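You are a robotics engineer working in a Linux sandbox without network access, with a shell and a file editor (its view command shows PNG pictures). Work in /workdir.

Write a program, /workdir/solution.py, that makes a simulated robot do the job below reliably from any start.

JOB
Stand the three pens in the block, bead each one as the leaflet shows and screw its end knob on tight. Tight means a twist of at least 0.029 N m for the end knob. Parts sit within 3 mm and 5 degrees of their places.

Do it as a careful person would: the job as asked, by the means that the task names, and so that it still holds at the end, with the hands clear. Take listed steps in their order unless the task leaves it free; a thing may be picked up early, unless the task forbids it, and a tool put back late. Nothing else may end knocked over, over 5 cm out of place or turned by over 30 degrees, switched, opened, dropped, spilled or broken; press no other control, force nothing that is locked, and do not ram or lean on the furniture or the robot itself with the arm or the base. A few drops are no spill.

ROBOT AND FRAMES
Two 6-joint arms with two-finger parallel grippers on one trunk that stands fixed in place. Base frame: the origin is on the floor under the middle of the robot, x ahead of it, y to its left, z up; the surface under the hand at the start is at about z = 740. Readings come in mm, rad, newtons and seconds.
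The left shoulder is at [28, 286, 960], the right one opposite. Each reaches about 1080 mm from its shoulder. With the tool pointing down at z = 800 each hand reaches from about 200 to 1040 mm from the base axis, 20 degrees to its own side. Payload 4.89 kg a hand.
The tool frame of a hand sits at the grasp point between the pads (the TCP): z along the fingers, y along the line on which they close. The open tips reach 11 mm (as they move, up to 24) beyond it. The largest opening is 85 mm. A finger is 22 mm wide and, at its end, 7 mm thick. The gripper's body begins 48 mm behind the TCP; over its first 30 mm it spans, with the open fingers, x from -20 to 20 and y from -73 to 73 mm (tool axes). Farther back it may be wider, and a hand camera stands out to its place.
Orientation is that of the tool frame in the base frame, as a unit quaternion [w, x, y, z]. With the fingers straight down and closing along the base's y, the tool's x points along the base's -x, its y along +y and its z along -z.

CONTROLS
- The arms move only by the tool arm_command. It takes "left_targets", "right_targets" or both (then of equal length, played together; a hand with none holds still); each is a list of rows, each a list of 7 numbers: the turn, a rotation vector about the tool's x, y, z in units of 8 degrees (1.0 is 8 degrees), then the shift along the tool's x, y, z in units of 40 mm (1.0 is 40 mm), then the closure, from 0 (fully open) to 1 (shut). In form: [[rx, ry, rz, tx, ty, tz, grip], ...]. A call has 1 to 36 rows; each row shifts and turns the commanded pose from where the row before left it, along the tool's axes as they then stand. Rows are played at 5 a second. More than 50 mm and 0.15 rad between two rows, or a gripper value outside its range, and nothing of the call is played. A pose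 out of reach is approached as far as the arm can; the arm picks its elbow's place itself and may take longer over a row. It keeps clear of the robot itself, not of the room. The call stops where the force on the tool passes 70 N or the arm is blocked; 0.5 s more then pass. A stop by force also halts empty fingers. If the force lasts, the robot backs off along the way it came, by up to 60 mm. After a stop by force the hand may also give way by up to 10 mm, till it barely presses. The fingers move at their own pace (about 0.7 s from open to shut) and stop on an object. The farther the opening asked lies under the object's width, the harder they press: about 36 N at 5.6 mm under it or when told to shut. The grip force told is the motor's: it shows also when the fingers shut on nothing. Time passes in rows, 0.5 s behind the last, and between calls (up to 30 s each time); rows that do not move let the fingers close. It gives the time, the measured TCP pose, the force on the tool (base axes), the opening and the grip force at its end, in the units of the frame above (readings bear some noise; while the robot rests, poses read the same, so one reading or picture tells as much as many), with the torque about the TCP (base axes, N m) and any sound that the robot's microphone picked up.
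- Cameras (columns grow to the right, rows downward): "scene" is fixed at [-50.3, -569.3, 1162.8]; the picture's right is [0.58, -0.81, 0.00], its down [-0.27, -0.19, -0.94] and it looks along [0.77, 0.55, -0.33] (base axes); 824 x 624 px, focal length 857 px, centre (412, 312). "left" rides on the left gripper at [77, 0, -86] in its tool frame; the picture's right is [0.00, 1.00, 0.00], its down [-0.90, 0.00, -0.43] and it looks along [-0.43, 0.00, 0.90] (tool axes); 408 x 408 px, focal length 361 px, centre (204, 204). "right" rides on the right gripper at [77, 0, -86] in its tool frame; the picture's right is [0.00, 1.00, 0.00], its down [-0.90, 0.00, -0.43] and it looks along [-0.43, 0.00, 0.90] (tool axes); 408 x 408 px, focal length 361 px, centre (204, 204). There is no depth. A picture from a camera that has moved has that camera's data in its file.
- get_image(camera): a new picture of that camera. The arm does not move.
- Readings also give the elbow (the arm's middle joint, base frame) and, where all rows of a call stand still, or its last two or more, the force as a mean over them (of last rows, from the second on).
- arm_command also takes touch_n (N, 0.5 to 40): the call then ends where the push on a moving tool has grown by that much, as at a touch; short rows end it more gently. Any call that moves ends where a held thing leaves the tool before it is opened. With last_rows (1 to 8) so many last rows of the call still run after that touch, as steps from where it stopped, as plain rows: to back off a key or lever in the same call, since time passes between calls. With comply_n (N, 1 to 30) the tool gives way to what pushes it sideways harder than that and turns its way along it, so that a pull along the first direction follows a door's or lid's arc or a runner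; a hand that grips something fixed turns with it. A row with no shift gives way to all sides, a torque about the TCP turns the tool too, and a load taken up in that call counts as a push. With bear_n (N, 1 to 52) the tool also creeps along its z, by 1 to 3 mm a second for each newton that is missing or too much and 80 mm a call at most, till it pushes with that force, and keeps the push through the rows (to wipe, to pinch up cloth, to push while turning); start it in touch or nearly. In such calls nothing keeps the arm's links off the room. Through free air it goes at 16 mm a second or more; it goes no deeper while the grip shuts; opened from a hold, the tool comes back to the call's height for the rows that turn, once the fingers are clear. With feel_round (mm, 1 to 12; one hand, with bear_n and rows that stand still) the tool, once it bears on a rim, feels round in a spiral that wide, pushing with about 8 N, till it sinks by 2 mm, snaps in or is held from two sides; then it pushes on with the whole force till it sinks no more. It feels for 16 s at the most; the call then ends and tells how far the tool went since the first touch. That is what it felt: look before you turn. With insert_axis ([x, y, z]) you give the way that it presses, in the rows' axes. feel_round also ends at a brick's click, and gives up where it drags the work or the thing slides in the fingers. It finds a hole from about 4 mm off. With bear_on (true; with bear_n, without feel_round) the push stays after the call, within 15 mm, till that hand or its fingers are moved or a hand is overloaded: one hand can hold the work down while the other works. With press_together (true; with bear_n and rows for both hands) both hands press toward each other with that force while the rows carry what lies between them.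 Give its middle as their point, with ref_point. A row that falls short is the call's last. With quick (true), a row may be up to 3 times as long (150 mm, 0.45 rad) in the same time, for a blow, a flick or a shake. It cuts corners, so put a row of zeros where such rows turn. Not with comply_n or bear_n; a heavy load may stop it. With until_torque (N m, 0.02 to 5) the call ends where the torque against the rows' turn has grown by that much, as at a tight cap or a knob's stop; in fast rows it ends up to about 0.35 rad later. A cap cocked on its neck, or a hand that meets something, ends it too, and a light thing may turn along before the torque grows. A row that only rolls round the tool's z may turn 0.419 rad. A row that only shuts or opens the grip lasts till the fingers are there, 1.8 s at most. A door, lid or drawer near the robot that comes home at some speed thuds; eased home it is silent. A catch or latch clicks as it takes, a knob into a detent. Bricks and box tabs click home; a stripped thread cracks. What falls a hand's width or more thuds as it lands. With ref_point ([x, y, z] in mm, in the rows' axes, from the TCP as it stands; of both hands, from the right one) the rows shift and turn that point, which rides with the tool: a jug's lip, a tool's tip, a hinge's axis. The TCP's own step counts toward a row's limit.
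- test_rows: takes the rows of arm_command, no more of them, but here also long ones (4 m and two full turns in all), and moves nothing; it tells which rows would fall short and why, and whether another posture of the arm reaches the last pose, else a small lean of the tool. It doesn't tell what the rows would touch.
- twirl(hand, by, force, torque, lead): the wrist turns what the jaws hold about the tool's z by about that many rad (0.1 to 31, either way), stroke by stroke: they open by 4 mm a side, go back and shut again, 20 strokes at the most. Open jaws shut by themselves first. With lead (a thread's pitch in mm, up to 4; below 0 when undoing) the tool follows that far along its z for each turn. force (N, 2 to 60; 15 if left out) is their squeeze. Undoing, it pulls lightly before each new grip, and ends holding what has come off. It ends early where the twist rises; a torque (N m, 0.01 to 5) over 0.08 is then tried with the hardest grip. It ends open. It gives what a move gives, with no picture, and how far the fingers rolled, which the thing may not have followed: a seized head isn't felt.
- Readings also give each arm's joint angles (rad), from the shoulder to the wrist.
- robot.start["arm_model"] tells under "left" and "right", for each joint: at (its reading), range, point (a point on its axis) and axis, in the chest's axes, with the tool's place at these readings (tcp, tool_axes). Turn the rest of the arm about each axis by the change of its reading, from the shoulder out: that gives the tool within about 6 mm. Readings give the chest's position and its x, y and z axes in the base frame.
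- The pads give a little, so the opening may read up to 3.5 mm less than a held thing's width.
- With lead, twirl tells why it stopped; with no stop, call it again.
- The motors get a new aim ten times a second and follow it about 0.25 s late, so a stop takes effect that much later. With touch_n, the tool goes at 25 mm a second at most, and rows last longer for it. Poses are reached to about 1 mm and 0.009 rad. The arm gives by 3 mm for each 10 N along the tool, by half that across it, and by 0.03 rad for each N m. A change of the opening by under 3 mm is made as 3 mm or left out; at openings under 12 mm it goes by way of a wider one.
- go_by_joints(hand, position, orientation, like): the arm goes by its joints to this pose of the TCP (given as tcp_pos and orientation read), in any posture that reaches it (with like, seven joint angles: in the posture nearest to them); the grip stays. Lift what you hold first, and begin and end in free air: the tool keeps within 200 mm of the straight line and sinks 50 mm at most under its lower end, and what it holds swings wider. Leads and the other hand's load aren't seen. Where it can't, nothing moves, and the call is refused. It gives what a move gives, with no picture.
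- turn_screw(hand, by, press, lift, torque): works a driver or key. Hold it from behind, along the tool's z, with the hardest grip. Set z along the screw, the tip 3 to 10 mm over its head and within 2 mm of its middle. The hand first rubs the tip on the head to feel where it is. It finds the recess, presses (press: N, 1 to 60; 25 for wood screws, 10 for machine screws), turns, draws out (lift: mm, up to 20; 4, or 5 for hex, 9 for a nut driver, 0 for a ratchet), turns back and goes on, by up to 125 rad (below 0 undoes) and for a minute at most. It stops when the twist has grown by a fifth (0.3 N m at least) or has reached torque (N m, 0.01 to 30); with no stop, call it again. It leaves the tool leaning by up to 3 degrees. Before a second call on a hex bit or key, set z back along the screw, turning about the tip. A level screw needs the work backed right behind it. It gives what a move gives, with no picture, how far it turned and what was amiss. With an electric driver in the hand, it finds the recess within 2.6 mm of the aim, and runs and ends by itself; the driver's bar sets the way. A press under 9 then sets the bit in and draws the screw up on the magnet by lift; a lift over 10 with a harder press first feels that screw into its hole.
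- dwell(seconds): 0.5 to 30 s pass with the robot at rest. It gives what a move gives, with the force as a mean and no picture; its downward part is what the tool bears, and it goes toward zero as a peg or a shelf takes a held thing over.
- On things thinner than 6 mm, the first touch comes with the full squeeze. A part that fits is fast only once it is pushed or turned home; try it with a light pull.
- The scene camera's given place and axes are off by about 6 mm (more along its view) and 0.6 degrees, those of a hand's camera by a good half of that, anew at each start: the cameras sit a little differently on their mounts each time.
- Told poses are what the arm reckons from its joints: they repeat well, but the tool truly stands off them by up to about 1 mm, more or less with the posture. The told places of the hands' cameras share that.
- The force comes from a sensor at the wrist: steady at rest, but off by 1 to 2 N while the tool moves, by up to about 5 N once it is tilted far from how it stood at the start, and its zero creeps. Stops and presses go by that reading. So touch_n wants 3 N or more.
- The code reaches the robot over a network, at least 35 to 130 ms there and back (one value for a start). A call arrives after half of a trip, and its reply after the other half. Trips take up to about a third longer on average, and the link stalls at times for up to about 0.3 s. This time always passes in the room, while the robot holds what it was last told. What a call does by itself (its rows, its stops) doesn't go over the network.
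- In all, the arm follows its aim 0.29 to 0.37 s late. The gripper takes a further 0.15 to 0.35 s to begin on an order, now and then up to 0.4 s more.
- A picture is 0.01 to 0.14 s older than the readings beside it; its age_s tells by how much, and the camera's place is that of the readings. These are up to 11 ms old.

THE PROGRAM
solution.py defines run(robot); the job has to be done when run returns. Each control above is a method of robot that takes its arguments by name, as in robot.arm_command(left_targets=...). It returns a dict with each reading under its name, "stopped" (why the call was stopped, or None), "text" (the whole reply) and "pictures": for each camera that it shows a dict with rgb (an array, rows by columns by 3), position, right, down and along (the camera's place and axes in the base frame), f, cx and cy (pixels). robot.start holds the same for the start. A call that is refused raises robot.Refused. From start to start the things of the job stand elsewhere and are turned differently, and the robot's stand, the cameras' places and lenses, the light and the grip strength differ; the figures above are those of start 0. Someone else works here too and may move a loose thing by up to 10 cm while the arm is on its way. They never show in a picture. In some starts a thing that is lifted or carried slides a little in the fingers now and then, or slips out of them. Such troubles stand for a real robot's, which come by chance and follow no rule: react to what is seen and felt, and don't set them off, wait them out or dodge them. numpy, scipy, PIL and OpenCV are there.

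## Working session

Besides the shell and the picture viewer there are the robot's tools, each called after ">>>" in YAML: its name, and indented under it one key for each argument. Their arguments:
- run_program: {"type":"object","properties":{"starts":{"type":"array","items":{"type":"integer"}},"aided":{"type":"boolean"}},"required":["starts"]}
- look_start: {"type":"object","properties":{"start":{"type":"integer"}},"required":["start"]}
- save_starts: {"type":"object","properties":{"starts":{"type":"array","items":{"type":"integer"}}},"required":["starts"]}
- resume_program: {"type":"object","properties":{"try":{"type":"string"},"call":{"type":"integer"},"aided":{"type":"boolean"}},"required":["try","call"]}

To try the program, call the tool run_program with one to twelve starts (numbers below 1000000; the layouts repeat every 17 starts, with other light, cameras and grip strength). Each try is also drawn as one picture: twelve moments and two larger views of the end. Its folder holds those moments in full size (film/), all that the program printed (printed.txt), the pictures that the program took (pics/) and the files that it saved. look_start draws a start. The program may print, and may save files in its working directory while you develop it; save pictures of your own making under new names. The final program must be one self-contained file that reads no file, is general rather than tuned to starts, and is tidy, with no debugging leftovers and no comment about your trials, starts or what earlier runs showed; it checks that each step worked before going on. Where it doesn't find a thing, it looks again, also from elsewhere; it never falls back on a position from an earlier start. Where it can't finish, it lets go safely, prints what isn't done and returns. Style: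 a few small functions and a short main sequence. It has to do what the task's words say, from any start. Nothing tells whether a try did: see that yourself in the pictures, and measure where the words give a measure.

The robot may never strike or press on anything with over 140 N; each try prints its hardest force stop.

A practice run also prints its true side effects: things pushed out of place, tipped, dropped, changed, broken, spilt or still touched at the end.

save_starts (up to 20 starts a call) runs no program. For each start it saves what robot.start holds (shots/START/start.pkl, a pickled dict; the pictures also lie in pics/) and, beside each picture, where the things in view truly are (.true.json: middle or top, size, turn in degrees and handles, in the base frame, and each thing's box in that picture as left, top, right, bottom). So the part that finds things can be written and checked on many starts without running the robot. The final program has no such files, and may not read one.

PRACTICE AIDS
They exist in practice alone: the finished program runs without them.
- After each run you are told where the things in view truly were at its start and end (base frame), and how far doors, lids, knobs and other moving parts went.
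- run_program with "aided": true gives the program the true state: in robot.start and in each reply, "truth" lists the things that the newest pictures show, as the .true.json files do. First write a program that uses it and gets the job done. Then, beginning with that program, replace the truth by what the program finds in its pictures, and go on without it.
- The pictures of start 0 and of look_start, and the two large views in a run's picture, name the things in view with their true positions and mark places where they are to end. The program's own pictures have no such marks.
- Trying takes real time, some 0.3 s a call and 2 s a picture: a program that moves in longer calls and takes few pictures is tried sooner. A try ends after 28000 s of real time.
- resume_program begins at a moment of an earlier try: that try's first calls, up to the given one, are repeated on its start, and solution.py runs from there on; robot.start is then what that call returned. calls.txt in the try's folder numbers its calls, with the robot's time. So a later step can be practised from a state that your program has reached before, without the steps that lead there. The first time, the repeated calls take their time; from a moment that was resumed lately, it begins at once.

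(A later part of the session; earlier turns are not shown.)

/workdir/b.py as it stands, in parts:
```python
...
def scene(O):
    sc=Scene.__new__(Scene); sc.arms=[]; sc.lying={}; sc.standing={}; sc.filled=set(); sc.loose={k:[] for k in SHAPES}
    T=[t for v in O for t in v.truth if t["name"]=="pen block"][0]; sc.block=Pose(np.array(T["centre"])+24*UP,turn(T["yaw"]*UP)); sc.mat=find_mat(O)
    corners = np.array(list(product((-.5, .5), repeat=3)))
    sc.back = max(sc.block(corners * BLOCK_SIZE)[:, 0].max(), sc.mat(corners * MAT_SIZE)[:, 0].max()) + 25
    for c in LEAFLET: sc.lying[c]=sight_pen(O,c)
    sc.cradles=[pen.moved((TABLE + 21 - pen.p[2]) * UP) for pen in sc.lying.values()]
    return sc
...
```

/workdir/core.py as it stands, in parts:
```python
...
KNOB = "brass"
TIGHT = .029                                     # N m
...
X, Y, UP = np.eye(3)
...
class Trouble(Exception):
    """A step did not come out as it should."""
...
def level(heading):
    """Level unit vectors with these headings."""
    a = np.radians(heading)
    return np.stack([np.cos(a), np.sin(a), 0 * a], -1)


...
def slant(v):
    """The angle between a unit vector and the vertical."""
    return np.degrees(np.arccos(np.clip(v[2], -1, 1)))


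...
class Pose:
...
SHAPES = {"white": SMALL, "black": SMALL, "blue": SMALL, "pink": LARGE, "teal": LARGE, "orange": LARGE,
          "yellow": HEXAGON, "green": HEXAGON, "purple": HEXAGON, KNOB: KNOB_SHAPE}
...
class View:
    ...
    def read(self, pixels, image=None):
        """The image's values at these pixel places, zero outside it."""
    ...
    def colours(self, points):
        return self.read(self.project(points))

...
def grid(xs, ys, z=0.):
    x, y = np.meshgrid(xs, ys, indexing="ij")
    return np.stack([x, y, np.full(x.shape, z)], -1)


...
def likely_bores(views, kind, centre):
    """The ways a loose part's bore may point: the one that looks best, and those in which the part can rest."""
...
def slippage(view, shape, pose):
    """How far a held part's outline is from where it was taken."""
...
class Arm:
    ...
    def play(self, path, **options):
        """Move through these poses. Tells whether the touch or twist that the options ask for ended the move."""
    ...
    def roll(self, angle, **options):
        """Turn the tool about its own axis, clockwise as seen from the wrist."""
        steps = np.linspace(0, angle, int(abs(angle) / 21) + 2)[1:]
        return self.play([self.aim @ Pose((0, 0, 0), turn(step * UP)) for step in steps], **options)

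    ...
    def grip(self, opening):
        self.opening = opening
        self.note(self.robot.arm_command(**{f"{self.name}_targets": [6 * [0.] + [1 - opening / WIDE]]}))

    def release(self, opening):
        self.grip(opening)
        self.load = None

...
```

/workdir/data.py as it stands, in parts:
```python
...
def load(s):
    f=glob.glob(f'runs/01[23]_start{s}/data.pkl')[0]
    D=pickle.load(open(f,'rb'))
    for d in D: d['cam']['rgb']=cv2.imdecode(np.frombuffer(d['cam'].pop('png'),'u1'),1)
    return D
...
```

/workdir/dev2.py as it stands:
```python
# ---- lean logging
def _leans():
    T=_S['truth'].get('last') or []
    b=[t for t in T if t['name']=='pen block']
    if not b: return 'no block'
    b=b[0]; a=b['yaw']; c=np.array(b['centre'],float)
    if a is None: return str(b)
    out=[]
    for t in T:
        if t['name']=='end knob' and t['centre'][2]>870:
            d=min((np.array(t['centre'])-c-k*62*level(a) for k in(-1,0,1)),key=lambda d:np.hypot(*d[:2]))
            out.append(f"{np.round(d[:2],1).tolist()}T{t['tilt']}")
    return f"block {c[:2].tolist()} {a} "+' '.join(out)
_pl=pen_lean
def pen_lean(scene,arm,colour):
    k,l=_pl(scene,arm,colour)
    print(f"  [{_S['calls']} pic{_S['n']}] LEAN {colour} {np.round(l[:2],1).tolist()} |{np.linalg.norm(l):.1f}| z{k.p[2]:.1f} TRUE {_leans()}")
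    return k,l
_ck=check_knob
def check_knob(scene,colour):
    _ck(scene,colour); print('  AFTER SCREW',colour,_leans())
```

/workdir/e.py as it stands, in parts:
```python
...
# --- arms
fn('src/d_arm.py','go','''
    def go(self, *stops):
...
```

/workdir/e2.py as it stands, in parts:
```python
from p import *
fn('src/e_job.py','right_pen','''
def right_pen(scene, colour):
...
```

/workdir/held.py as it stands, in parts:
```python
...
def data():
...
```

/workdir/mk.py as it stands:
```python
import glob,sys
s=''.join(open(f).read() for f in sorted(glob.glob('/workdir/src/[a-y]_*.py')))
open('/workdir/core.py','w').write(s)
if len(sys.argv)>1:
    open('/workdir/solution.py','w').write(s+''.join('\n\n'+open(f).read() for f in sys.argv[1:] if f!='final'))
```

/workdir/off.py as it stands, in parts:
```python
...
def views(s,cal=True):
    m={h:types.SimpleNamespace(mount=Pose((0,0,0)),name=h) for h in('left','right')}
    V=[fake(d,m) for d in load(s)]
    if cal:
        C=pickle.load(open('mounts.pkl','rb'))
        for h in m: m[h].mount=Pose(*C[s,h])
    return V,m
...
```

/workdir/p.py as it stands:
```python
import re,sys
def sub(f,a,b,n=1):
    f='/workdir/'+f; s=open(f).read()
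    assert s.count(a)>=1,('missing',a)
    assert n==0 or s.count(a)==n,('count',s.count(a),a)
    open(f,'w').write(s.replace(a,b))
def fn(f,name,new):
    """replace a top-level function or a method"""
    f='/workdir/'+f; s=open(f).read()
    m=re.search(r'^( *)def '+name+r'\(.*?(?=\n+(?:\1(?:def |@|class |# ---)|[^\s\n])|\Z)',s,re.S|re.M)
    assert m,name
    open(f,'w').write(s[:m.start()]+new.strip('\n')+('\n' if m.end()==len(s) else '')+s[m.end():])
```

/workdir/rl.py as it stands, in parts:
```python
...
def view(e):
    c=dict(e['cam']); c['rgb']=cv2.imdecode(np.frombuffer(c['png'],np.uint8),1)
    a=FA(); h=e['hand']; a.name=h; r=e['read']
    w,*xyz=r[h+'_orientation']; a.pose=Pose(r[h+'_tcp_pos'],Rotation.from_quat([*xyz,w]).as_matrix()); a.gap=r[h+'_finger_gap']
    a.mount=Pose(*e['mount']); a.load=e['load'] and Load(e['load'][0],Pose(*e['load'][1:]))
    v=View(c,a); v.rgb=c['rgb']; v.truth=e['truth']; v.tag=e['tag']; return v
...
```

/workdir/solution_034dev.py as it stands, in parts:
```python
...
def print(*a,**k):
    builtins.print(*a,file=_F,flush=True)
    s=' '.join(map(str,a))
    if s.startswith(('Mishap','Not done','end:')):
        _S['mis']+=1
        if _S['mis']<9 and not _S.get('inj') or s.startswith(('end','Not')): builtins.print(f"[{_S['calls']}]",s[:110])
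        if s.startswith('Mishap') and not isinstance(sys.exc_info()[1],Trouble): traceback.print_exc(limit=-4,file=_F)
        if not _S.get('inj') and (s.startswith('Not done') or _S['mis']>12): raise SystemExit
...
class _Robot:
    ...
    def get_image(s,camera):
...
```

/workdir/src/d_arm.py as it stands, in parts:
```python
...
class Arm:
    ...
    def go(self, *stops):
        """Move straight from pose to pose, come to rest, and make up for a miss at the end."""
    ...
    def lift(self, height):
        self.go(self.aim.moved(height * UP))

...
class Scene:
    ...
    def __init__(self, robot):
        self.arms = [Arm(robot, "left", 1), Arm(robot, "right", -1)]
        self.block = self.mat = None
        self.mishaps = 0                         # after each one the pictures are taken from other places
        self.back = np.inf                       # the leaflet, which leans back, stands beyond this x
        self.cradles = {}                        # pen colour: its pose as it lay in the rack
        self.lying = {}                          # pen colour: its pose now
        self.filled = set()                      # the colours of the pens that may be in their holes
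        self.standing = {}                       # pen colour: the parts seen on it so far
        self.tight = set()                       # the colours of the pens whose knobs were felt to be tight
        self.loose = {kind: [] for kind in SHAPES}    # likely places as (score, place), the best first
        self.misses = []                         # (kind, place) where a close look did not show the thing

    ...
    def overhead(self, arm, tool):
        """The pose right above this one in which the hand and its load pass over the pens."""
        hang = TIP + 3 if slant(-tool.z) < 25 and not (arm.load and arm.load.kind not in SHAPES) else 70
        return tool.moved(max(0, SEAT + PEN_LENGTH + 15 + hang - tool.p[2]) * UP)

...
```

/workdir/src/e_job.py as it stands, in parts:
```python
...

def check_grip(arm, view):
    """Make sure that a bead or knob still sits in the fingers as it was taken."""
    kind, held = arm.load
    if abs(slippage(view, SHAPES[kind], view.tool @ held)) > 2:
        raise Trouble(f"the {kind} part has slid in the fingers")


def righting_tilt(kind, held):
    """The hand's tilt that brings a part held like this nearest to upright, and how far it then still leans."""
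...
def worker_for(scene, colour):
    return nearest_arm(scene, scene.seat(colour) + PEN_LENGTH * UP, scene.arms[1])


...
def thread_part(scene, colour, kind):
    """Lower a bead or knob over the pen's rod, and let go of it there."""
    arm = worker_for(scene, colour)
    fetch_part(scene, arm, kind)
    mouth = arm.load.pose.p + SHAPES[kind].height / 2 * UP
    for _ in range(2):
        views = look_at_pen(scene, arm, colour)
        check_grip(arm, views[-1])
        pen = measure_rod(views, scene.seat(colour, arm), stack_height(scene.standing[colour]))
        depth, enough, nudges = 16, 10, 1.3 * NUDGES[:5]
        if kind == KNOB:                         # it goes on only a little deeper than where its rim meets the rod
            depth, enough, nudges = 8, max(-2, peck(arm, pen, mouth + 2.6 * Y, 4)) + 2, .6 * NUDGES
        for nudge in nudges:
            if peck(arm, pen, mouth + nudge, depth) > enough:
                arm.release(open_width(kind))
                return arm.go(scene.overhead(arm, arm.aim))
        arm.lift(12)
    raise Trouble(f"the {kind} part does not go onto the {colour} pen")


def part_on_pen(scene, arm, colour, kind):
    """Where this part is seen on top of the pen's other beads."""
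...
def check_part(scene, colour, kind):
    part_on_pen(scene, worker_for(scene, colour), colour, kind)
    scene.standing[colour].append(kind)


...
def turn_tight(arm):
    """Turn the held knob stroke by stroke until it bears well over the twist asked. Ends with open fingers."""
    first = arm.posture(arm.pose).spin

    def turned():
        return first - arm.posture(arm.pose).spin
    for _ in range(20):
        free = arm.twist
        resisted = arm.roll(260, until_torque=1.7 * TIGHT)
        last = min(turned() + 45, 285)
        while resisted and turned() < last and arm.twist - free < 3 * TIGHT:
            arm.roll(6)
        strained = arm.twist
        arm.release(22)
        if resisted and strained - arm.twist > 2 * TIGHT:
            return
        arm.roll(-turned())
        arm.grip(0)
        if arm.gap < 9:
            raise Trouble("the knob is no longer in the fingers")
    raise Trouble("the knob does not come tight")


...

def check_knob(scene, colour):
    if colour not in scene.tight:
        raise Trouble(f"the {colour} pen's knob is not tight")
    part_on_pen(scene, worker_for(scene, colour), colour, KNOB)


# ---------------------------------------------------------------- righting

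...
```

View /workdir/v/a.png

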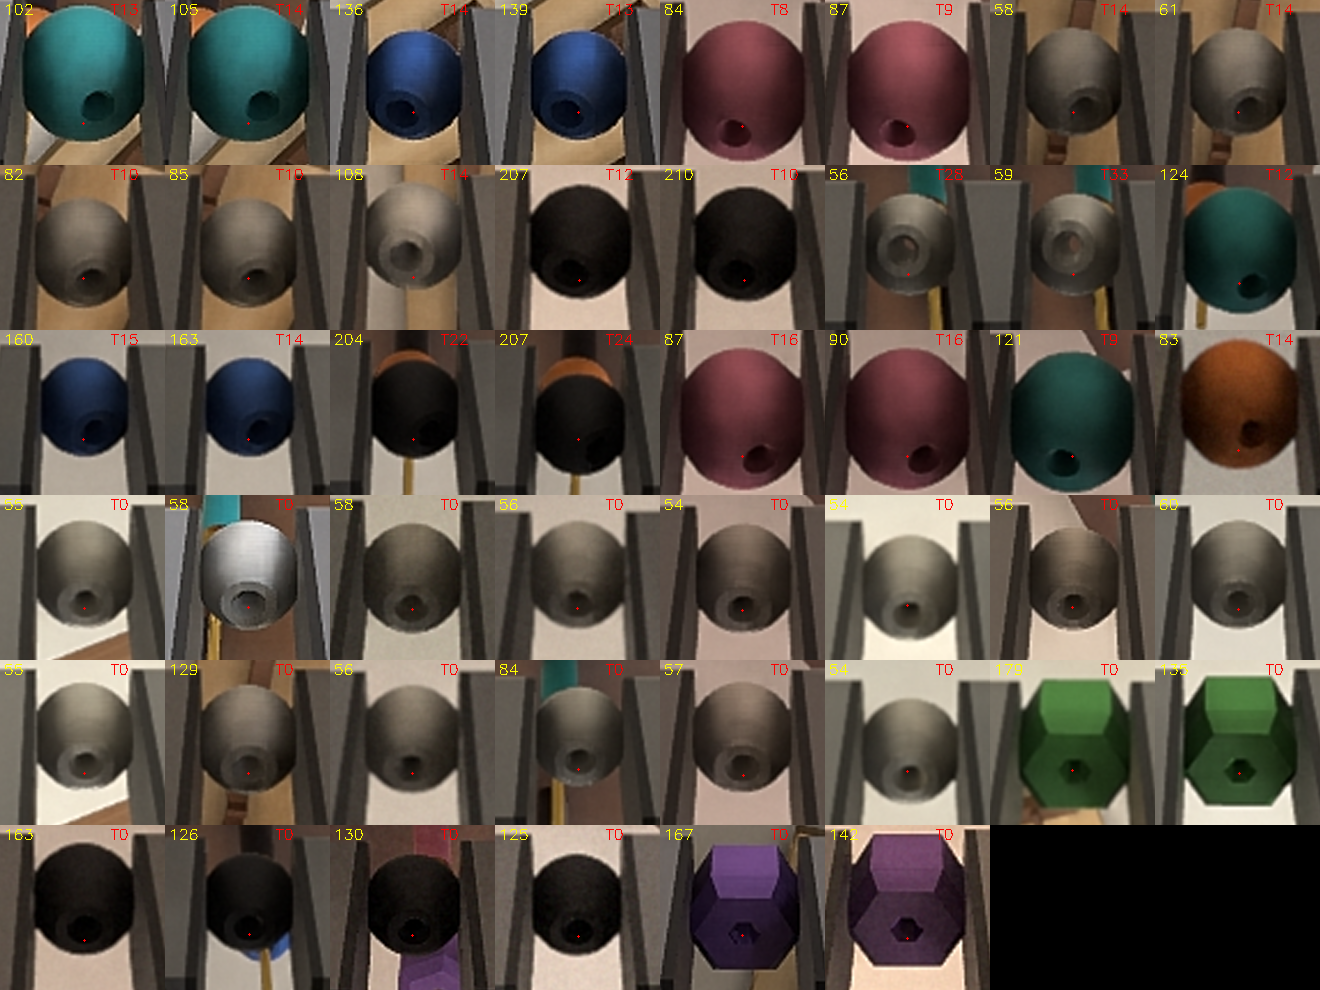

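```bash
cd /workdir && cat > t33.py <<'E'
from held import *
D=data()
pickle.dump(1,open('/dev/null','wb'))
def moff(view,place):
    patch = grid(*2*[np.arange(-6,6.1,.2)]).reshape(-1,3)
    ring = level(np.arange(0,360,30))
    inner, outer = (view.colours(place + patch[:,None] + r*ring)[...,0] for r in (1.3, 3.))
    s=np.quantile(outer,.3,axis=1) - inner.mean(1)
    return patch[s.argmax()]@view.tool.axes, s.max()
rows=[]
for e in D:
    r=[]
    for v in e['V']:
        pose=v.tool@Pose(e['p']); sh=SHAPES[e['kind']]
        sl=slippage(v,sh,pose)
        b=likely_bores([v],e['kind'],pose.p+sl*v.tool.x)[0]; b=b*np.sign(b[2])
        m,q=moff(v,pose.p+sh.height/2*UP)
        r.append([sl,*(np.degrees(np.arcsin(b@v.tool.axes))[:2]),*m[:2],q])
    r=np.array(r); rows.append((e['d'][5:],e['kind'],e['n'],e['tilt'],e['held'][-48:],r))
pickle.dump(rows,open('t33.pkl','wb'))
for kind in SHAPES:
    g=np.array([r[5][-1] for r in rows if r[1]==kind and r[3]<=6])
    if len(g): print(kind,len(g),'mean',g.mean(0).round(1),'sd',g.std(0).round(1),'max',abs(g).max(0).round(1),'minq',g[:,5].min().round(2))
for r in rows:
    if r[3]>6: print(r[:4],r[5][-1].round(1),np.median(r[5],0).round(1))
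E
python t33.py
```

```text
white 21 mean [0.6 3.9 3.  1.  0.5 0.5] sd [0.8 2.2 9.8 1.  1.5 0.1] max [ 1.6  8.7 46.4  2.5  5.1  0.6] minq 0.37
black 22 mean [ 0.1  4.8  0.7  0.7 -0.4  0.7] sd [1.1 2.6 1.7 1.4 1.9 0.1] max [3.  9.4 5.3 3.  5.3 0.9] minq 0.47
blue 22 mean [0.4 4.7 1.2 0.9 0.5 0.7] sd [0.8 2.8 1.8 1.  1.5 0.1] max [2.2 9.4 4.9 3.6 5.4 0.9] minq 0.45
pink 21 mean [0.5 3.9 1.1 1.3 1.1 0.7] sd [0.6 0.9 1.4 1.2 2.4 0.1] max [1.6 6.1 3.  4.3 7.  0.8] minq 0.46
teal 21 mean [0.5 4.2 1.6 1.  0.5 0.7] sd [0.7 1.2 1.7 0.8 1.4 0.1] max [2.  7.  7.3 2.6 6.7 0.8] minq 0.48
orange 21 mean [0.5 3.6 1.2 0.9 0.1 0.7] sd [0.8 1.6 1.5 0.8 0.2 0.1] max [2.4 6.4 5.1 2.7 0.5 0.8] minq 0.54
yellow 21 mean [0.6 0.6 1.3 0.6 0.1 0.6] sd [1.  2.2 2.5 1.  0.4 0.1] max [2.4 4.1 4.8 2.7 0.9 0.8] minq 0.38
green 21 mean [0.3 2.  1.3 0.4 0.1 0.8] sd [0.8 2.1 2.7 0.7 0.3 0.1] max [2.6 4.9 6.3 2.4 0.7 1. ] minq 0.49
purple 22 mean [0.1 2.7 1.2 0.5 0.4 0.7] sd [1.2 2.6 2.4 1.5 1.5 0.1] max [3.8 7.9 4.8 4.9 7.  0.8] minq 0.44
('032_start105', 'teal', 102, 13) [ 1.8 10.4 11.4  3.2  1.8  0.5] [ 1.8  8.1 10.9  3.2  1.8  0.6]
('032_start105', 'teal', 105, 14) [ 1.8 10.1 11.3  3.2  1.8  0.6] [ 1.8 10.1 10.8  3.2  1.5  0.6]
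('032_start105', 'blue', 136, 14) [ -0.6   7.5 -11.6   0.   -1.6   0.5] [ 0.2  7.5 -1.8  0.9 -0.   0.5]
('032_start105', 'blue', 139, 13) [-0.6  7.8 -9.4  0.1 -1.3  0.5] [-0.6  7.8 -8.8  0.1 -1.3  0.5]
('032_start111', 'pink', 84, 8) [-1.2  1.2 -4.9 -1.4 -0.7  0.6] [-0.2  3.2 -1.3  0.4 -0.1  0.6]
('032_start111', 'pink', 87, 9) [-1.2 -2.6 -3.1 -1.2 -0.8  0.7] [-1.2  2.  -5.2 -1.2 -0.8  0.7]
('033_start107', 'white', 58, 14) [ 0.6 -1.3 11.4 -5.5 -2.6  0.4] [ 0.4 -0.2 11.4  0.6  1.2  0.4]
('033_start107', 'white', 61, 14) [ 0.4  4.7  8.2 -5.2 -2.7  0.3] [0.4 4.7 8.2 0.6 1.2 0.3]
('033_start107', 'white', 82, 10) [-0.6  1.3  8.4 -0.5  0.9  0.4] [-0.2  1.3  8.2 -0.1  1.   0.4]
('033_start107', 'white', 85, 10) [-0.6  1.3  8.4 -0.2  0.8  0.4] [-0.6  1.3  8.4 -0.2  1.   0.4]
('033_start107', 'white', 108, 14) [ 2.4 14.4 -6.6  4.2 -0.7  0.5] [ 2.4 16.5 -7.9  4.2 -0.8  0.6]
('033_start107', 'black', 207, 12) [ 0.8  8.8 -8.8  1.5 -1.   0.6] [  1.2  38.2 -42.5   1.6   4.3   0.6]
('033_start107', 'black', 210, 10) [ 0.6  7.4 -4.1  1.5 -0.7  0.6] [ 0.8  7.4 -4.1  2.   4.3  0.6]
('033_start109', 'white', 56, 28) [  0.8  21.2 -54.4   0.4   4.5   0.3] [  0.8  22.8 -48.2   2.9   4.5   0.4]
('033_start109', 'white', 59, 33) [  1.   25.2 -54.4   1.4  -5.1   0.3] [  0.8  31.7 -49.9   1.4  -3.2   0.4]
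('033_start109', 'teal', 124, 12) [-0.6 -0.5 11.  -0.8  1.7  0.7] [-0.4 -0.5  8.7  0.6  1.7  0.7]
('033_start109', 'blue', 160, 15) [  1.   38.4 -46.4   1.    2.3   0.4] [  1.   38.4 -46.4   1.    1.4   0.4]
('033_start109', 'blue', 163, 14) [ 1.   5.4 12.4  1.   2.1  0.5] [ 1.   5.4 11.3  1.3  1.6  0.5]
('033_start109', 'black', 204, 22) [  0.8  46.1 -40.1   1.1   3.1   0.4] [  0.8  41.  -40.1   1.1   2.3   0.5]
('033_start109', 'black', 207, 24) [ -2.6  43.4 -44.5  -3.1   2.9   0.4] [ -1.   40.5 -44.5  -1.6   2.9   0.4]
('033_start111', 'pink', 87, 16) [-0.8  4.3 13.1 -0.5  1.9  0.7] [-0.8  6.1 13.1  0.8  1.9  0.6]
('033_start111', 'pink', 90, 16) [-0.8  5.2 12.1 -0.3  2.1  0.7] [-0.8  5.2 12.1 -0.3  2.1  0.6]
('033_start111', 'teal', 121, 9) [-1.6  4.8 -6.8 -1.1 -1.2  0.8] [-1.6  5.5 -7.2 -1.1 -1.2  0.7]
('034_start116', 'orange', 83, 14) [ 2.   7.7 11.9  3.3  2.1  0.6] [ 2.   7.8 11.2  3.3  1.6  0.6]
('034_start117', 'white', 56, 17) [ -0.6   1.6 -11.4  -0.5  -1.8   0.4] [ -0.4   5.1 -11.4  -0.5  -1.8   0.4]/workdir/t33.py:18: RuntimeWarning: invalid value encountered in arcsin
  r.append([sl,*(np.degrees(np.arcsin(b@v.tool.axes))[:2]),*m[:2],q])
```

```bash
cd /workdir && sed -n '848,858p' runs/034_start107/calls.txt; cat > exp2.py <<'E'
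class RB:
    def __init__(s,r): s.r=r; s.start=r.start
    def arm_command(s,**k):
        r=s.r.arm_command(**k); h='right'
        extra=[l[:70] for l in r['text'].split('\n') if l and not l.startswith(('left','right','clock','chest','stops so far'))]
        print(r[h+'_tcp_pos'],r[h+'_ft_force'],r[h+'_ft_torque'],r[h+'_finger_gap'],round(np.degrees(r[h+'_joint angles'][6])),'L',r['left_ft_torque'][2],*extra); return r
def tr(robot,a):
    r=robot.get_image(camera='right'); print([(t['name'],t['centre'],t['tilt'],t['yaw']) for t in r['truth'] if np.hypot(*(np.array(t['centre'])-a.pose.p)[:2])<20 and t['name'] in('end knob','beadable pen')])
def run(robot):
    a=Arm(RB(robot),'right',-1); a.opening=0
    tr(robot,a)
    for k in range(12): a.roll(6)
    tr(robot,a)
    for k in range(6): a.roll(-10)
    tr(robot,a)
E
python mk.py exp2.py
```

```text
848 1906.7 s arm_command
849 1908.0 s arm_command
850 1909.4 s arm_command
851 1914.1 s arm_command
852 1915.4 s arm_command
853 1918.7 s arm_command
854 1920.1 s arm_command
855 1922.7 s arm_command
856 1924.2 s arm_command
857 1925.5 s arm_command
858 1930.4 s arm_command
```

>>> resume_program:
  try: "034_start107"
  call: 855
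  aided: true

```text
start 107: the program ran to its end; ended at 1939 s after 21 calls; force stops 0; side effects: pen black is still touched; pen knob2 is still touched; picture: runs/037_start107/film.png
truly, at the start (base frame, mm): pen block middle [760.0, 93.0, 763.0], turned -128.0 degrees; beadable pen middle [739.0, 296.0, 761.0], turned -80.0 degrees; small bead middle [734.0, -190.0, 755.0], turned -145.0 degrees; large bead middle [639.0, -51.0, 757.0], turned -88.0 degrees; hexagon bead middle [682.0, -224.0, 755.0], turned 88.0 degrees; beadable pen middle [749.0, 243.0, 761.0], turned -80.0 degrees; hexagon bead middle [674.0, -84.0, 755.0], turned -170.0 degrees; large bead middle [685.0, -164.0, 757.0], turned 88.0 degrees; small bead middle [653.0, -166.0, 755.0], turned -171.0 degrees; beadable pen middle [730.0, 347.0, 761.0], turned -80.0 degrees; large bead middle [609.0, -215.0, 757.0], turned -67.0 degrees; small bead middle [700.0, -23.0, 747.0], turned 177.0 degrees; hexagon bead middle [757.0, -22.0, 747.0], turned 173.0 degrees; end knob middle [567.0, -99.0, 755.0], turned 88.0 degrees; end knob middle [565.0, -159.0, 755.0], turned 88.0 degrees; end knob middle [562.0, -219.0, 755.0], turned 88.0 degrees
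truly, at the end (base frame, mm): pen block middle [762.0, 95.0, 763.0], turned -128.0 degrees; beadable pen middle [800.0, 142.0, 814.0], turned -115.0 degrees; small bead middle [800.0, 142.0, 836.0], turned 166.0 degrees; large bead middle [800.0, 142.0, 852.0], turned -98.0 degrees; hexagon bead middle [800.0, 142.0, 868.0], turned 68.0 degrees; beadable pen middle [761.0, 94.0, 814.0], turned -97.0 degrees; hexagon bead middle [760.0, 94.0, 836.0], turned -75.0 degrees; large bead middle [759.0, 94.0, 852.0], turned 90.0 degrees; beadable pen middle [723.0, 46.0, 814.0], turned -114.0 degrees; large bead middle [723.0, 46.0, 838.0], turned 6.0 degrees; small bead middle [723.0, 46.0, 854.0], turned 31.0 degrees; hexagon bead middle [723.0, 46.0, 868.0], turned -134.0 degrees; end knob middle [800.0, 141.0, 882.0], turned 149.0 degrees; end knob middle [723.0, 46.0, 884.0], turned 107.0 degrees; bead board middle [660.0, -162.0, 744.0], turned -92.0 degrees; pen rest middle [723.0, 294.0, 751.0], turned -80.0 degrees
[('beadable pen', [723.0, 46.0, 814.0], 1, -114.0), ('end knob', [723.0, 46.0, 884.0], 1, 119.0)]
[722.7, 45.9, 903.4] [0.6, 0.2, -0.7] [0.0, 0.02, 0.01] 12.4 -7 L 0.54
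[722.7, 45.9, 903.3] [0.3, -0.9, -0.4] [0.17, 0.0, -0.01] 12.4 -1 L 0.55
[722.8, 45.9, 903.3] [0.2, -0.3, -0.8] [0.08, 0.02, 0.03] 12.4 5 L 0.54
[722.8, 46.0, 903.3] [0.4, -0.6, -0.6] [0.1, 0.05, -0.01] 12.4 11 L 0.56
[722.8, 46.0, 903.3] [0.4, -0.4, -1.0] [0.05, 0.05, 0.02] 12.4 17 L 0.54
[722.8, 46.0, 903.3] [0.1, -0.5, -0.7] [0.06, -0.02, 0.01] 12.4 23 L 0.53
[722.9, 45.9, 903.3] [0.9, -1.1, -0.4] [0.05, 0.04, 0.02] 12.4 29 L 0.52
[722.9, 45.8, 903.3] [-0.1, -0.8, -0.9] [0.08, -0.02, 0.02] 12.4 35 L 0.55
[722.9, 45.8, 903.3] [-0.2, -0.8, -0.5] [0.08, -0.03, 0.02] 12.4 41 L 0.55
[722.9, 45.8, 903.3] [0.2, -0.8, -0.4] [0.11, 0.03, 0.0] 12.1 47 L 0.53
[723.0, 45.7, 903.2] [0.2, -0.5, -0.3] [-0.01, 0.01, 0.01] 12.1 53 L 0.51
[722.9, 45.7, 903.3] [-0.3, -0.7, -1.0] [0.08, -0.02, -0.01] 12.1 59 L 0.56
[('beadable pen', [723.0, 46.0, 814.0], 1, -114.0), ('end knob', [723.0, 46.0, 884.0], 1, 47.0)]
[722.9, 45.7, 903.3] [0.2, -0.8, -1.0] [0.07, 0.05, 0.01] 12.1 49 L 0.55
[722.9, 45.7, 903.3] [0.5, -0.3, -0.2] [0.01, 0.1, 0.01] 12.1 39 L 0.59
[722.8, 45.7, 903.3] [0.3, -0.4, -0.9] [0.02, 0.02, -0.02] 12.1 29 L 0.55
[722.9, 45.7, 903.3] [0.5, -0.3, -0.4] [0.05, 0.05, 0.0] 12.1 19 L 0.55
[722.8, 45.6, 903.4] [0.2, -0.2, -1.2] [-0.03, 0.04, 0.0] 12.1 9 L 0.55
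[722.8, 45.7, 903.3] [0.3, -0.4, -0.5] [0.04, 0.01, 0.0] 12.1 -1 L 0.53
[('beadable pen', [723.0, 46.0, 814.0], 1, -114.0), ('end knob', [723.0, 46.0, 884.0], 1, 107.0)]
```

```bash
cd /workdir && cat > t34.py <<'E'
import glob,re,numpy as np
allfree=[];rows=[]
for f in sorted(glob.glob('runs/0[23]*_start*/log.txt')):
    L=open(f).read().split('\n')
    for i,l in enumerate(L):
        if '] turn_tight' not in l: continue
        js=[];k=i+1
        while k<len(L) and L[k].startswith('    <'):
            m=re.search(r'F\[(.*?)\] Tz(\S+) g(\S+) j(\S+)(.*)',L[k]); js.append((float(m[4]),float(m[3]),float(m[2]),'asked' in m[5])); k+=1
        op=[j[2] for j in js if j[1]>15]; base=np.mean(op); allfree+=list(np.array(op)-base)
        n=max(q for q,j in enumerate(js) if j[3])
        rows.append((f[5:-8],round(base,3),[round(100*(j[2]-base)) for j in js[n:]],sum(j[3] for j in js)))
a=np.array(allfree); print(len(a),a.std(),np.histogram(a,np.arange(-.095,.1,.01))[0])
for r in rows[::3]: print(r)
print(sorted(rows,key=lambda r:np.mean(r[2][:-1]))[:8])
E
python t34.py; cat > exp3.py <<'E'
class RB:
    def __init__(s,r): s.r=r; s.start=r.start; s.q=0
    def arm_command(s,**k):
        r=s.r.arm_command(**k); h='right'; s.last=r
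        extra=[l[:70] for l in r['text'].split('\n') if l and not l.startswith(('left','right','clock','chest','stops so far'))]
        if extra: print(r[h+'_ft_torque'][2],round(np.degrees(r[h+'_joint angles'][6])),*extra)
        return r
def tr(robot,a):
    r=robot.get_image(camera='right'); print([(t['name'],t['centre'],t['tilt'],t['yaw']) for t in r['truth'] if np.hypot(*(np.array(t['centre'])-a.pose.p)[:2])<20 and t['name'] in('end knob','beadable pen')])
def run(robot):
    R=RB(robot); a=Arm(R,'right',-1); a.opening=0
    a.release(22); a.roll(-130); a.grip(0)
    for k in range(6):
        a.roll(260); a.release(22); a.roll(-260); a.grip(0)
    tr(robot,a)
    a.roll(150)
    for j in range(2):
        T=[]
        for k in range(18): a.roll(6); T.append(a.twist)
        print(T); tr(robot,a)
        T=[]
        for k in range(6): a.play(3*[a.aim]); T.append(a.twist)
        print('still',T,[k for k in R.last if 'right' in k])
        if j==0:
            a.release(22); a.roll(-258); a.grip(0); print(a.twist)
E
python mk.py exp3.py
```

```text
2970 0.008856767067044689 [   0    0    0    0    0    1   11  134  642 1385  661  120   15    1
    0    0    0    0    0]
('021_start1', np.float64(0.024), [-6, 6, 7, 8, 8, 11, 0], 1)
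('021_start10', np.float64(0.005), [-4, 4, 4, 8, 6, 7, 9, -2], 3)
('021_start11', np.float64(-0.014), [-4, 5, 7, 5, 7, 10, 1], 1)
('021_start4', np.float64(0.019), [-3, 3, 4, 6, 5, 6, 8, 8, 10, 0], 1)
('021_start6', np.float64(0.012), [-4, 6, 8, 9, -1], 1)
('021_start7', np.float64(-0.011), [-5, 6, 7, 6, 7, 8, 11, -1], 1)
('021_start8', np.float64(0.003), [-2, 9, 0], 1)
('022_start12', np.float64(-0.022), [-7, 5, 7, 0], 2)
('022_start13', np.float64(0.021), [-4, 6, 8, 0], 1)
('022_start14', np.float64(0.013), [1, 5, 5, 5, 5, 8, 0], 1)
('022_start15', np.float64(0.005), [-3, 4, 4, 6, 9, 1], 1)
('022_start17', np.float64(0.012), [-4, 7, 8, 9, 1], 1)
('022_start19', np.float64(-0.035), [-7, 8, 9, 1], 1)
('022_start20', np.float64(0.019), [-4, 5, 7, 9, 1], 2)
('022_start22', np.float64(-0.017), [-4, 7, 8, 0], 1)
('022_start9', np.float64(0.002), [-7, 7, 8, 10, 1], 1)
('024_start15', np.float64(0.006), [-4, 6, 7, 9, 0], 1)
('024_start16', np.float64(-0.001), [-6, 8, 10, 0], 1)
('024_start26', np.float64(-0.012), [2, 1, 3, 3, 6, 5, 6, 7, 8, 2], 1)
('024_start30', np.float64(-0.008), [0, 4, 4, 6, 6, 8, 8, 9, 10, 1], 1)
('024_start32', np.float64(-0.003), [-1, 5, 5, 6, 8, 8, 8, 11, -1], 1)
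('024_start33', np.float64(0.006), [-6, 7, 8, 8, 10, 1], 1)
('024_start35', np.float64(-0.029), [-6, 6, 7, 8, 8, 9, 6, 10, 0], 2)
('024_start38', np.float64(-0.021), [-3, 4, 4, 3, 5, 6, 4, 9, 0], 1)
('024_start40', np.float64(-0.006), [-3, 7, 6, 7, 9, 0], 1)
('024_start41', np.float64(0.021), [-2, 4, 4, 4, 4, 5, 7, 7, 8, 0], 1)
('024_start42', np.float64(0.014), [-3, 6, 7, 6, 9, 1], 1)
('024_start44', np.float64(0.002), [0, 5, 5, 5, 5, 8, 7, 10, 1], 2)
('027_start0', np.float64(0.027), [-3, 3, 5, 5, 5, 2, 5, 7, -1], 1)
('027_start13', np.float64(0.024), [-4, 6, 7, 8, 8, 10, 1], 1)
('027_start3', np.float64(0.022), [-5, 7, 7, 8, 9, 10, 0], 1)
('027_start4', np.float64(0.004), [-5, 8, 9, 9, 5, 7, 9, 10, 11, 1], 1)
('027_start7', np.float64(-0.026), [-1, 3, 6, 5, 7, 6, 9, 1], 2)
('028_start11', np.float64(-0.007), [-6, 8, 8, 8, 10, 0], 1)
('028_start16', np.float64(-0.002), [-3, 6, 6, 7, 7, 7, 7, 9, 0], 1)
('028_start9', np.float64(-0.033), [-3, 10, -1], 1)
('030_start16', np.float64(0.004), [-4, 7, 7, 8, 10, 1], 1)
('032_start104', np.float64(-0.049), [-5, 10, 1], 1)
('032_start105', np.float64(0.036), [-2, 5, 3, 4, 7, 6, 6, 7, 10, 1], 1)
('032_start106', np.float64(0.0), [-4, 5, 6, 7, 10, 1], 2)
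('032_start108', np.float64(-0.004), [-5, 7, 7, 7, 10, 0], 1)
('032_start111', np.float64(-0.006), [-5, 10, 1], 1)
('032_start112', np.float64(-0.003), [-6, 6, 9, 0], 1)
('033_start102', np.float64(0.001), [-6, 5, 7, 10, 0], 1)
('033_start103', np.float64(0.033), [-8, 7, 9, 2], 2)
('033_start104', np.float64(-0.05), [-4, 6, 10, 1], 1)
('033_start107', np.float64(-0.01), [-5, 6, 7, 7, 7, 8, 9, 9, 10, -2], 1)
('033_start108', np.float64(-0.006), [-6, 8, 8, 11, 0], 1)
('033_start109', np.float64(-0.008), [-5, 7, 8, 8, 11, 0], 2)
('033_start111', np.float64(-0.012), [-7, 7, 6, 8, 9, 8, 10, 0], 2)
('033_start112', np.float64(-0.004), [-5, 7, 5, 6, 6, 8, 0], 1)
('034_start104', np.float64(-0.048), [-3, 8, 11, 0], 1)
('034_start107', np.float64(-0.006), [-6, 8, 9, 1], 1)
('034_start109', np.float64(-0.009), [-5, 5, 5, 7, 9, 0], 1)
('034_start114', np.float64(0.001), [-5, 6, 6, 7, 9, 0], 2)
('034_start115', np.float64(-0.032), [-3, 7, 7, 9, 9, 11, 0], 2)
('034_start116', np.float64(0.012), [-4, 5, 5, 6, 7, 8, 9, 1], 1)
('034_start118', np.float64(0.001), [-4, 3, 5, 8, 1], 1)
[('028_start5', np.float64(-0.004), [-10, 12, -1], 2), ('032_start112', np.float64(-0.006), [-7, 10, 1], 1), ('022_start12', np.float64(-0.022), [-7, 5, 7, 0], 2), ('033_start111', np.float64(-0.022), [-6, 5, 8, 2], 1), ('021_start10', np.float64(0.007), [-7, 3, 6, 8, -1], 2), ('032_start104', np.float64(-0.049), [-5, 10, 1], 1), ('032_start111', np.float64(-0.006), [-5, 10, 1], 1), ('022_start15', np.float64(0.006), [-5, 5, 8, -1], 1)]
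```

>>> resume_program:
  try: "034_start107"
  call: 855
  aided: true

```text
start 107: the program ran to its end; ended at 2041 s after 82 calls; force stops 0; side effects: pen black is still touched; pen knob2 is still touched; picture: runs/038_start107/film.png
truly, at the start (base frame, mm): pen block middle [760.0, 93.0, 763.0], turned -128.0 degrees; beadable pen middle [739.0, 296.0, 761.0], turned -80.0 degrees; small bead middle [734.0, -190.0, 755.0], turned -145.0 degrees; large bead middle [639.0, -51.0, 757.0], turned -88.0 degrees; hexagon bead middle [682.0, -224.0, 755.0], turned 88.0 degrees; beadable pen middle [749.0, 243.0, 761.0], turned -80.0 degrees; hexagon bead middle [674.0, -84.0, 755.0], turned -170.0 degrees; large bead middle [685.0, -164.0, 757.0], turned 88.0 degrees; small bead middle [653.0, -166.0, 755.0], turned -171.0 degrees; beadable pen middle [730.0, 347.0, 761.0], turned -80.0 degrees; large bead middle [609.0, -215.0, 757.0], turned -67.0 degrees; small bead middle [700.0, -23.0, 747.0], turned 177.0 degrees; hexagon bead middle [757.0, -22.0, 747.0], turned 173.0 degrees; end knob middle [567.0, -99.0, 755.0], turned 88.0 degrees; end knob middle [565.0, -159.0, 755.0], turned 88.0 degrees; end knob middle [562.0, -219.0, 755.0], turned 88.0 degrees
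truly, at the end (base frame, mm): pen block middle [762.0, 95.0, 763.0], turned -128.0 degrees; beadable pen middle [800.0, 142.0, 814.0], turned -115.0 degrees; small bead middle [800.0, 142.0, 836.0], turned 166.0 degrees; large bead middle [800.0, 142.0, 852.0], turned -98.0 degrees; hexagon bead middle [800.0, 142.0, 868.0], turned 68.0 degrees; beadable pen middle [761.0, 94.0, 814.0], turned -97.0 degrees; hexagon bead middle [760.0, 94.0, 836.0], turned -75.0 degrees; large bead middle [759.0, 94.0, 852.0], turned 90.0 degrees; small bead middle [759.0, 94.0, 868.0], turned -119.0 degrees; beadable pen middle [723.0, 46.0, 815.0], turned -119.0 degrees; large bead middle [723.0, 46.0, 839.0], turned 1.0 degrees; small bead middle [723.0, 46.0, 855.0], turned 26.0 degrees; hexagon bead middle [723.0, 46.0, 869.0], turned -140.0 degrees; end knob middle [759.0, 94.0, 882.0], turned 106.0 degrees; end knob middle [800.0, 141.0, 882.0], turned 149.0 degrees; end knob middle [722.0, 46.0, 882.0], turned 89.0 degrees
[('beadable pen', [723.0, 46.0, 814.0], 1, -115.0), ('end knob', [723.0, 46.0, 882.0], 1, -2.0)]
[0.02, 0.03, 0.03, 0.01, 0.05, 0.03, 0.02, 0.04, 0.05, 0.07, 0.07, 0.09, 0.09, 0.1, 0.12, 0.11, 0.13, 0.13]
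[('beadable pen', [723.0, 46.0, 814.0], 1, -115.0), ('end knob', [723.0, 46.0, 882.0], 1, 114.0)]
still [0.05, 0.05, 0.05, 0.01, 0.05, 0.02] ['right_tcp_pos', 'right_orientation', 'right_ft_force', 'right_mean force', 'right_ft_torque', 'right_finger_gap', 'right_grasp_force', 'right_joint angles', 'right_elbow', "right joints allow a turn about the tool's z of"]
0.03
[0.1, 0.07, 0.08, 0.07, 0.05, 0.09, 0.13, 0.16, 0.14, 0.16, 0.16, 0.13, 0.07, 0.06, 0.05, 0.12, 0.16, 0.18]
[('beadable pen', [723.0, 45.0, 815.0], 1, -119.0), ('end knob', [723.0, 46.0, 882.0], 1, 89.0)]
still [0.09, 0.07, 0.08, 0.06, 0.07, 0.03] ['right_tcp_pos', 'right_orientation', 'right_ft_force', 'right_mean force', 'right_ft_torque', 'right_finger_gap', 'right_grasp_force', 'right_joint angles', 'right_elbow', "right joints allow a turn about the tool's z of"]
```

```bash
cd /workdir && cat > t35.py <<'E'
import glob,re,numpy as np
d=[]
for f in sorted(glob.glob('runs/0[23]*_start*/log.txt')):
    L=open(f).read().split('\n'); first={}
    z=lambda x: float(re.search(r'P\(\[.*?, .*?, ([\d.]+)\]',x)[1])
    for i,l in enumerate(L):
        if '] screw_knob' in l:
            c=l.split()[-1]
            if c not in first and 'measure_part' in L[i-1]: first[c]=z(L[i-1])
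        if '] turn_tight' in l:
            k=i+1
            while k<len(L) and L[k].startswith('    <'): k+=1
            a=[x for x in L[k:k+6] if ' measure_part P' in x]
            if a and c in first: d.append((round(first[c]-z(a[0]),1),f[5:-8],c))
print(len(d),sorted(d)[:8],sorted(d)[-3:],np.std([x[0] for x in d]))
E
python t35.py
cat > e3.py <<'E'
from p import *
fn('src/e_job.py','check_grip','''
def check_grip(arm, view):
    """Make sure that a bead or knob has not slid in the fingers. Tells whether its bore is seen to be upright too."""
    kind, pose = arm.load.kind, view.tool @ arm.load.pose
    if abs(slide := slippage(view, SHAPES[kind], pose)) > 2:
        raise Trouble(f"the {kind} part has slid in the fingers")
    return slant(abs(likely_bores([view], kind, pose.p + slide * view.tool.x)[0])) < 8
''')
sub('src/e_job.py','''        check_grip(arm, views[-1])
''','''        upright = check_grip(arm, views[-1])
''')
sub('src/e_job.py','''                return arm.go(scene.overhead(arm, arm.aim))
        arm.lift(12)
''','''                return arm.go(scene.overhead(arm, arm.aim))
            if kind != KNOB and not upright:     # tried beside the middle, a tilted bead may slide past the rod
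                raise Trouble(f"the {kind} bead has turned in the fingers")
        arm.lift(12)
''')
sub('src/e_job.py','''    part_on_pen(scene, worker_for(scene, colour), colour, kind)
    scene.standing[colour].append(kind)
''','''    scene.topmost[colour] = part_on_pen(scene, worker_for(scene, colour), colour, kind)
    scene.standing[colour].append(kind)
''')
sub('src/d_arm.py','''        self.tight = set()  ''','''        self.topmost = {}                        # pen colour: the pose of its last part when that was put on
        self.tight = set()  ''')
fn('src/e_job.py','check_knob','''
def check_knob(scene, colour):
    if colour not in scene.tight:
        raise Trouble(f"the {colour} pen's knob is not tight")
    if part_on_pen(scene, worker_for(scene, colour), colour, KNOB).p[2] > scene.topmost[colour].p[2] - 1:
        raise Trouble(f"the {colour} pen's knob has not gone down its thread")
''')
sub('src/e_job.py','''until it bears well over the twist asked. Ends with open fingers."""''','''until it keeps bearing well over the twist asked. Ends open."""''')
sub('src/e_job.py','''        free = arm.twist
        resisted = arm.roll(260, until_torque=1.7 * TIGHT)
        last = min(turned() + 45, 285)
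        while resisted and turned() < last and arm.twist - free < 3 * TIGHT:
            arm.roll(6)
        strained = arm.twist
        arm.release(22)
        if resisted and strained - arm.twist > 2 * TIGHT:
            return
''','''        twists = 3 * [arm.twist]                 # single readings are noisy, so the median of three counts
        resisted = arm.roll(260, until_torque=1.7 * TIGHT)
        last = min(turned() + 50, 285)
        while resisted and turned() < last and np.median(twists[-3:]) - twists[0] < 2.8 * TIGHT:
            arm.roll(6)
            twists.append(arm.twist)
        arm.release(22)
        if np.median(twists[-3:]) - max(arm.twist, twists[0]) > 2 * TIGHT:
            return
''')
E
python e3.py; sed -n '/^def turn_tight/,/^def screw_knob/p' src/e_job.py
```

```text
170 [(0.4, '034_start107', 'black'), (2.0, '021_start11', 'pink'), (2.1, '024_start40', 'pink'), (2.1, '027_start4', 'black'), (2.1, '027_start7', 'black'), (2.1, '033_start107', 'pink'), (2.1, '033_start109', 'pink'), (2.1, '034_start109', 'teal')] [(3.2, '027_start0', 'black'), (4.2, '024_start38', 'black'), (4.4, '024_start38', 'pink')] 0.33162283157548933
def turn_tight(arm):
    """Turn the held knob stroke by stroke until it keeps bearing well over the twist asked. Ends open."""
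    first = arm.posture(arm.pose).spin

    def turned():
        return first - arm.posture(arm.pose).spin
    for _ in range(20):
        twists = 3 * [arm.twist]                 # single readings are noisy, so the median of three counts
        resisted = arm.roll(260, until_torque=1.7 * TIGHT)
        last = min(turned() + 50, 285)
        while resisted and turned() < last and np.median(twists[-3:]) - twists[0] < 2.8 * TIGHT:
            arm.roll(6)
            twists.append(arm.twist)
        arm.release(22)
        if np.median(twists[-3:]) - max(arm.twist, twists[0]) > 2 * TIGHT:
            return
        arm.roll(-turned())
        arm.grip(0)
        if arm.gap < 9:
            raise Trouble("the knob is no longer in the fingers")
    raise Trouble("the knob does not come tight")


def screw_knob(scene, colour):
```

```bash
cd /workdir && python mk.py dev.py dev2.py && python -c "import solution" && awk 'length>120{print FILENAME": "FNR}' src/*.py; sed -n '/^def thread_part/,/^def part_on_pen/p' src/e_job.py
```

```text
def thread_part(scene, colour, kind):
    """Lower a bead or knob over the pen's rod, and let go of it there."""
    arm = worker_for(scene, colour)
    fetch_part(scene, arm, kind)
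    mouth = arm.load.pose.p + SHAPES[kind].height / 2 * UP
    for _ in range(2):
        views = look_at_pen(scene, arm, colour)
        upright = check_grip(arm, views[-1])
        pen = measure_rod(views, scene.seat(colour, arm), stack_height(scene.standing[colour]))
        depth, enough, nudges = 16, 10, 1.3 * NUDGES[:5]
        if kind == KNOB:                         # it goes on only a little deeper than where its rim meets the rod
            depth, enough, nudges = 8, max(-2, peck(arm, pen, mouth + 2.6 * Y, 4)) + 2, .6 * NUDGES
        for nudge in nudges:
            if peck(arm, pen, mouth + nudge, depth) > enough:
                arm.release(open_width(kind))
                return arm.go(scene.overhead(arm, arm.aim))
            if kind != KNOB and not upright:     # tried beside the middle, a tilted bead may slide past the rod
                raise Trouble(f"the {kind} bead has turned in the fingers")
        arm.lift(12)
    raise Trouble(f"the {kind} part does not go onto the {colour} pen")


def part_on_pen(scene, arm, colour, kind):
```

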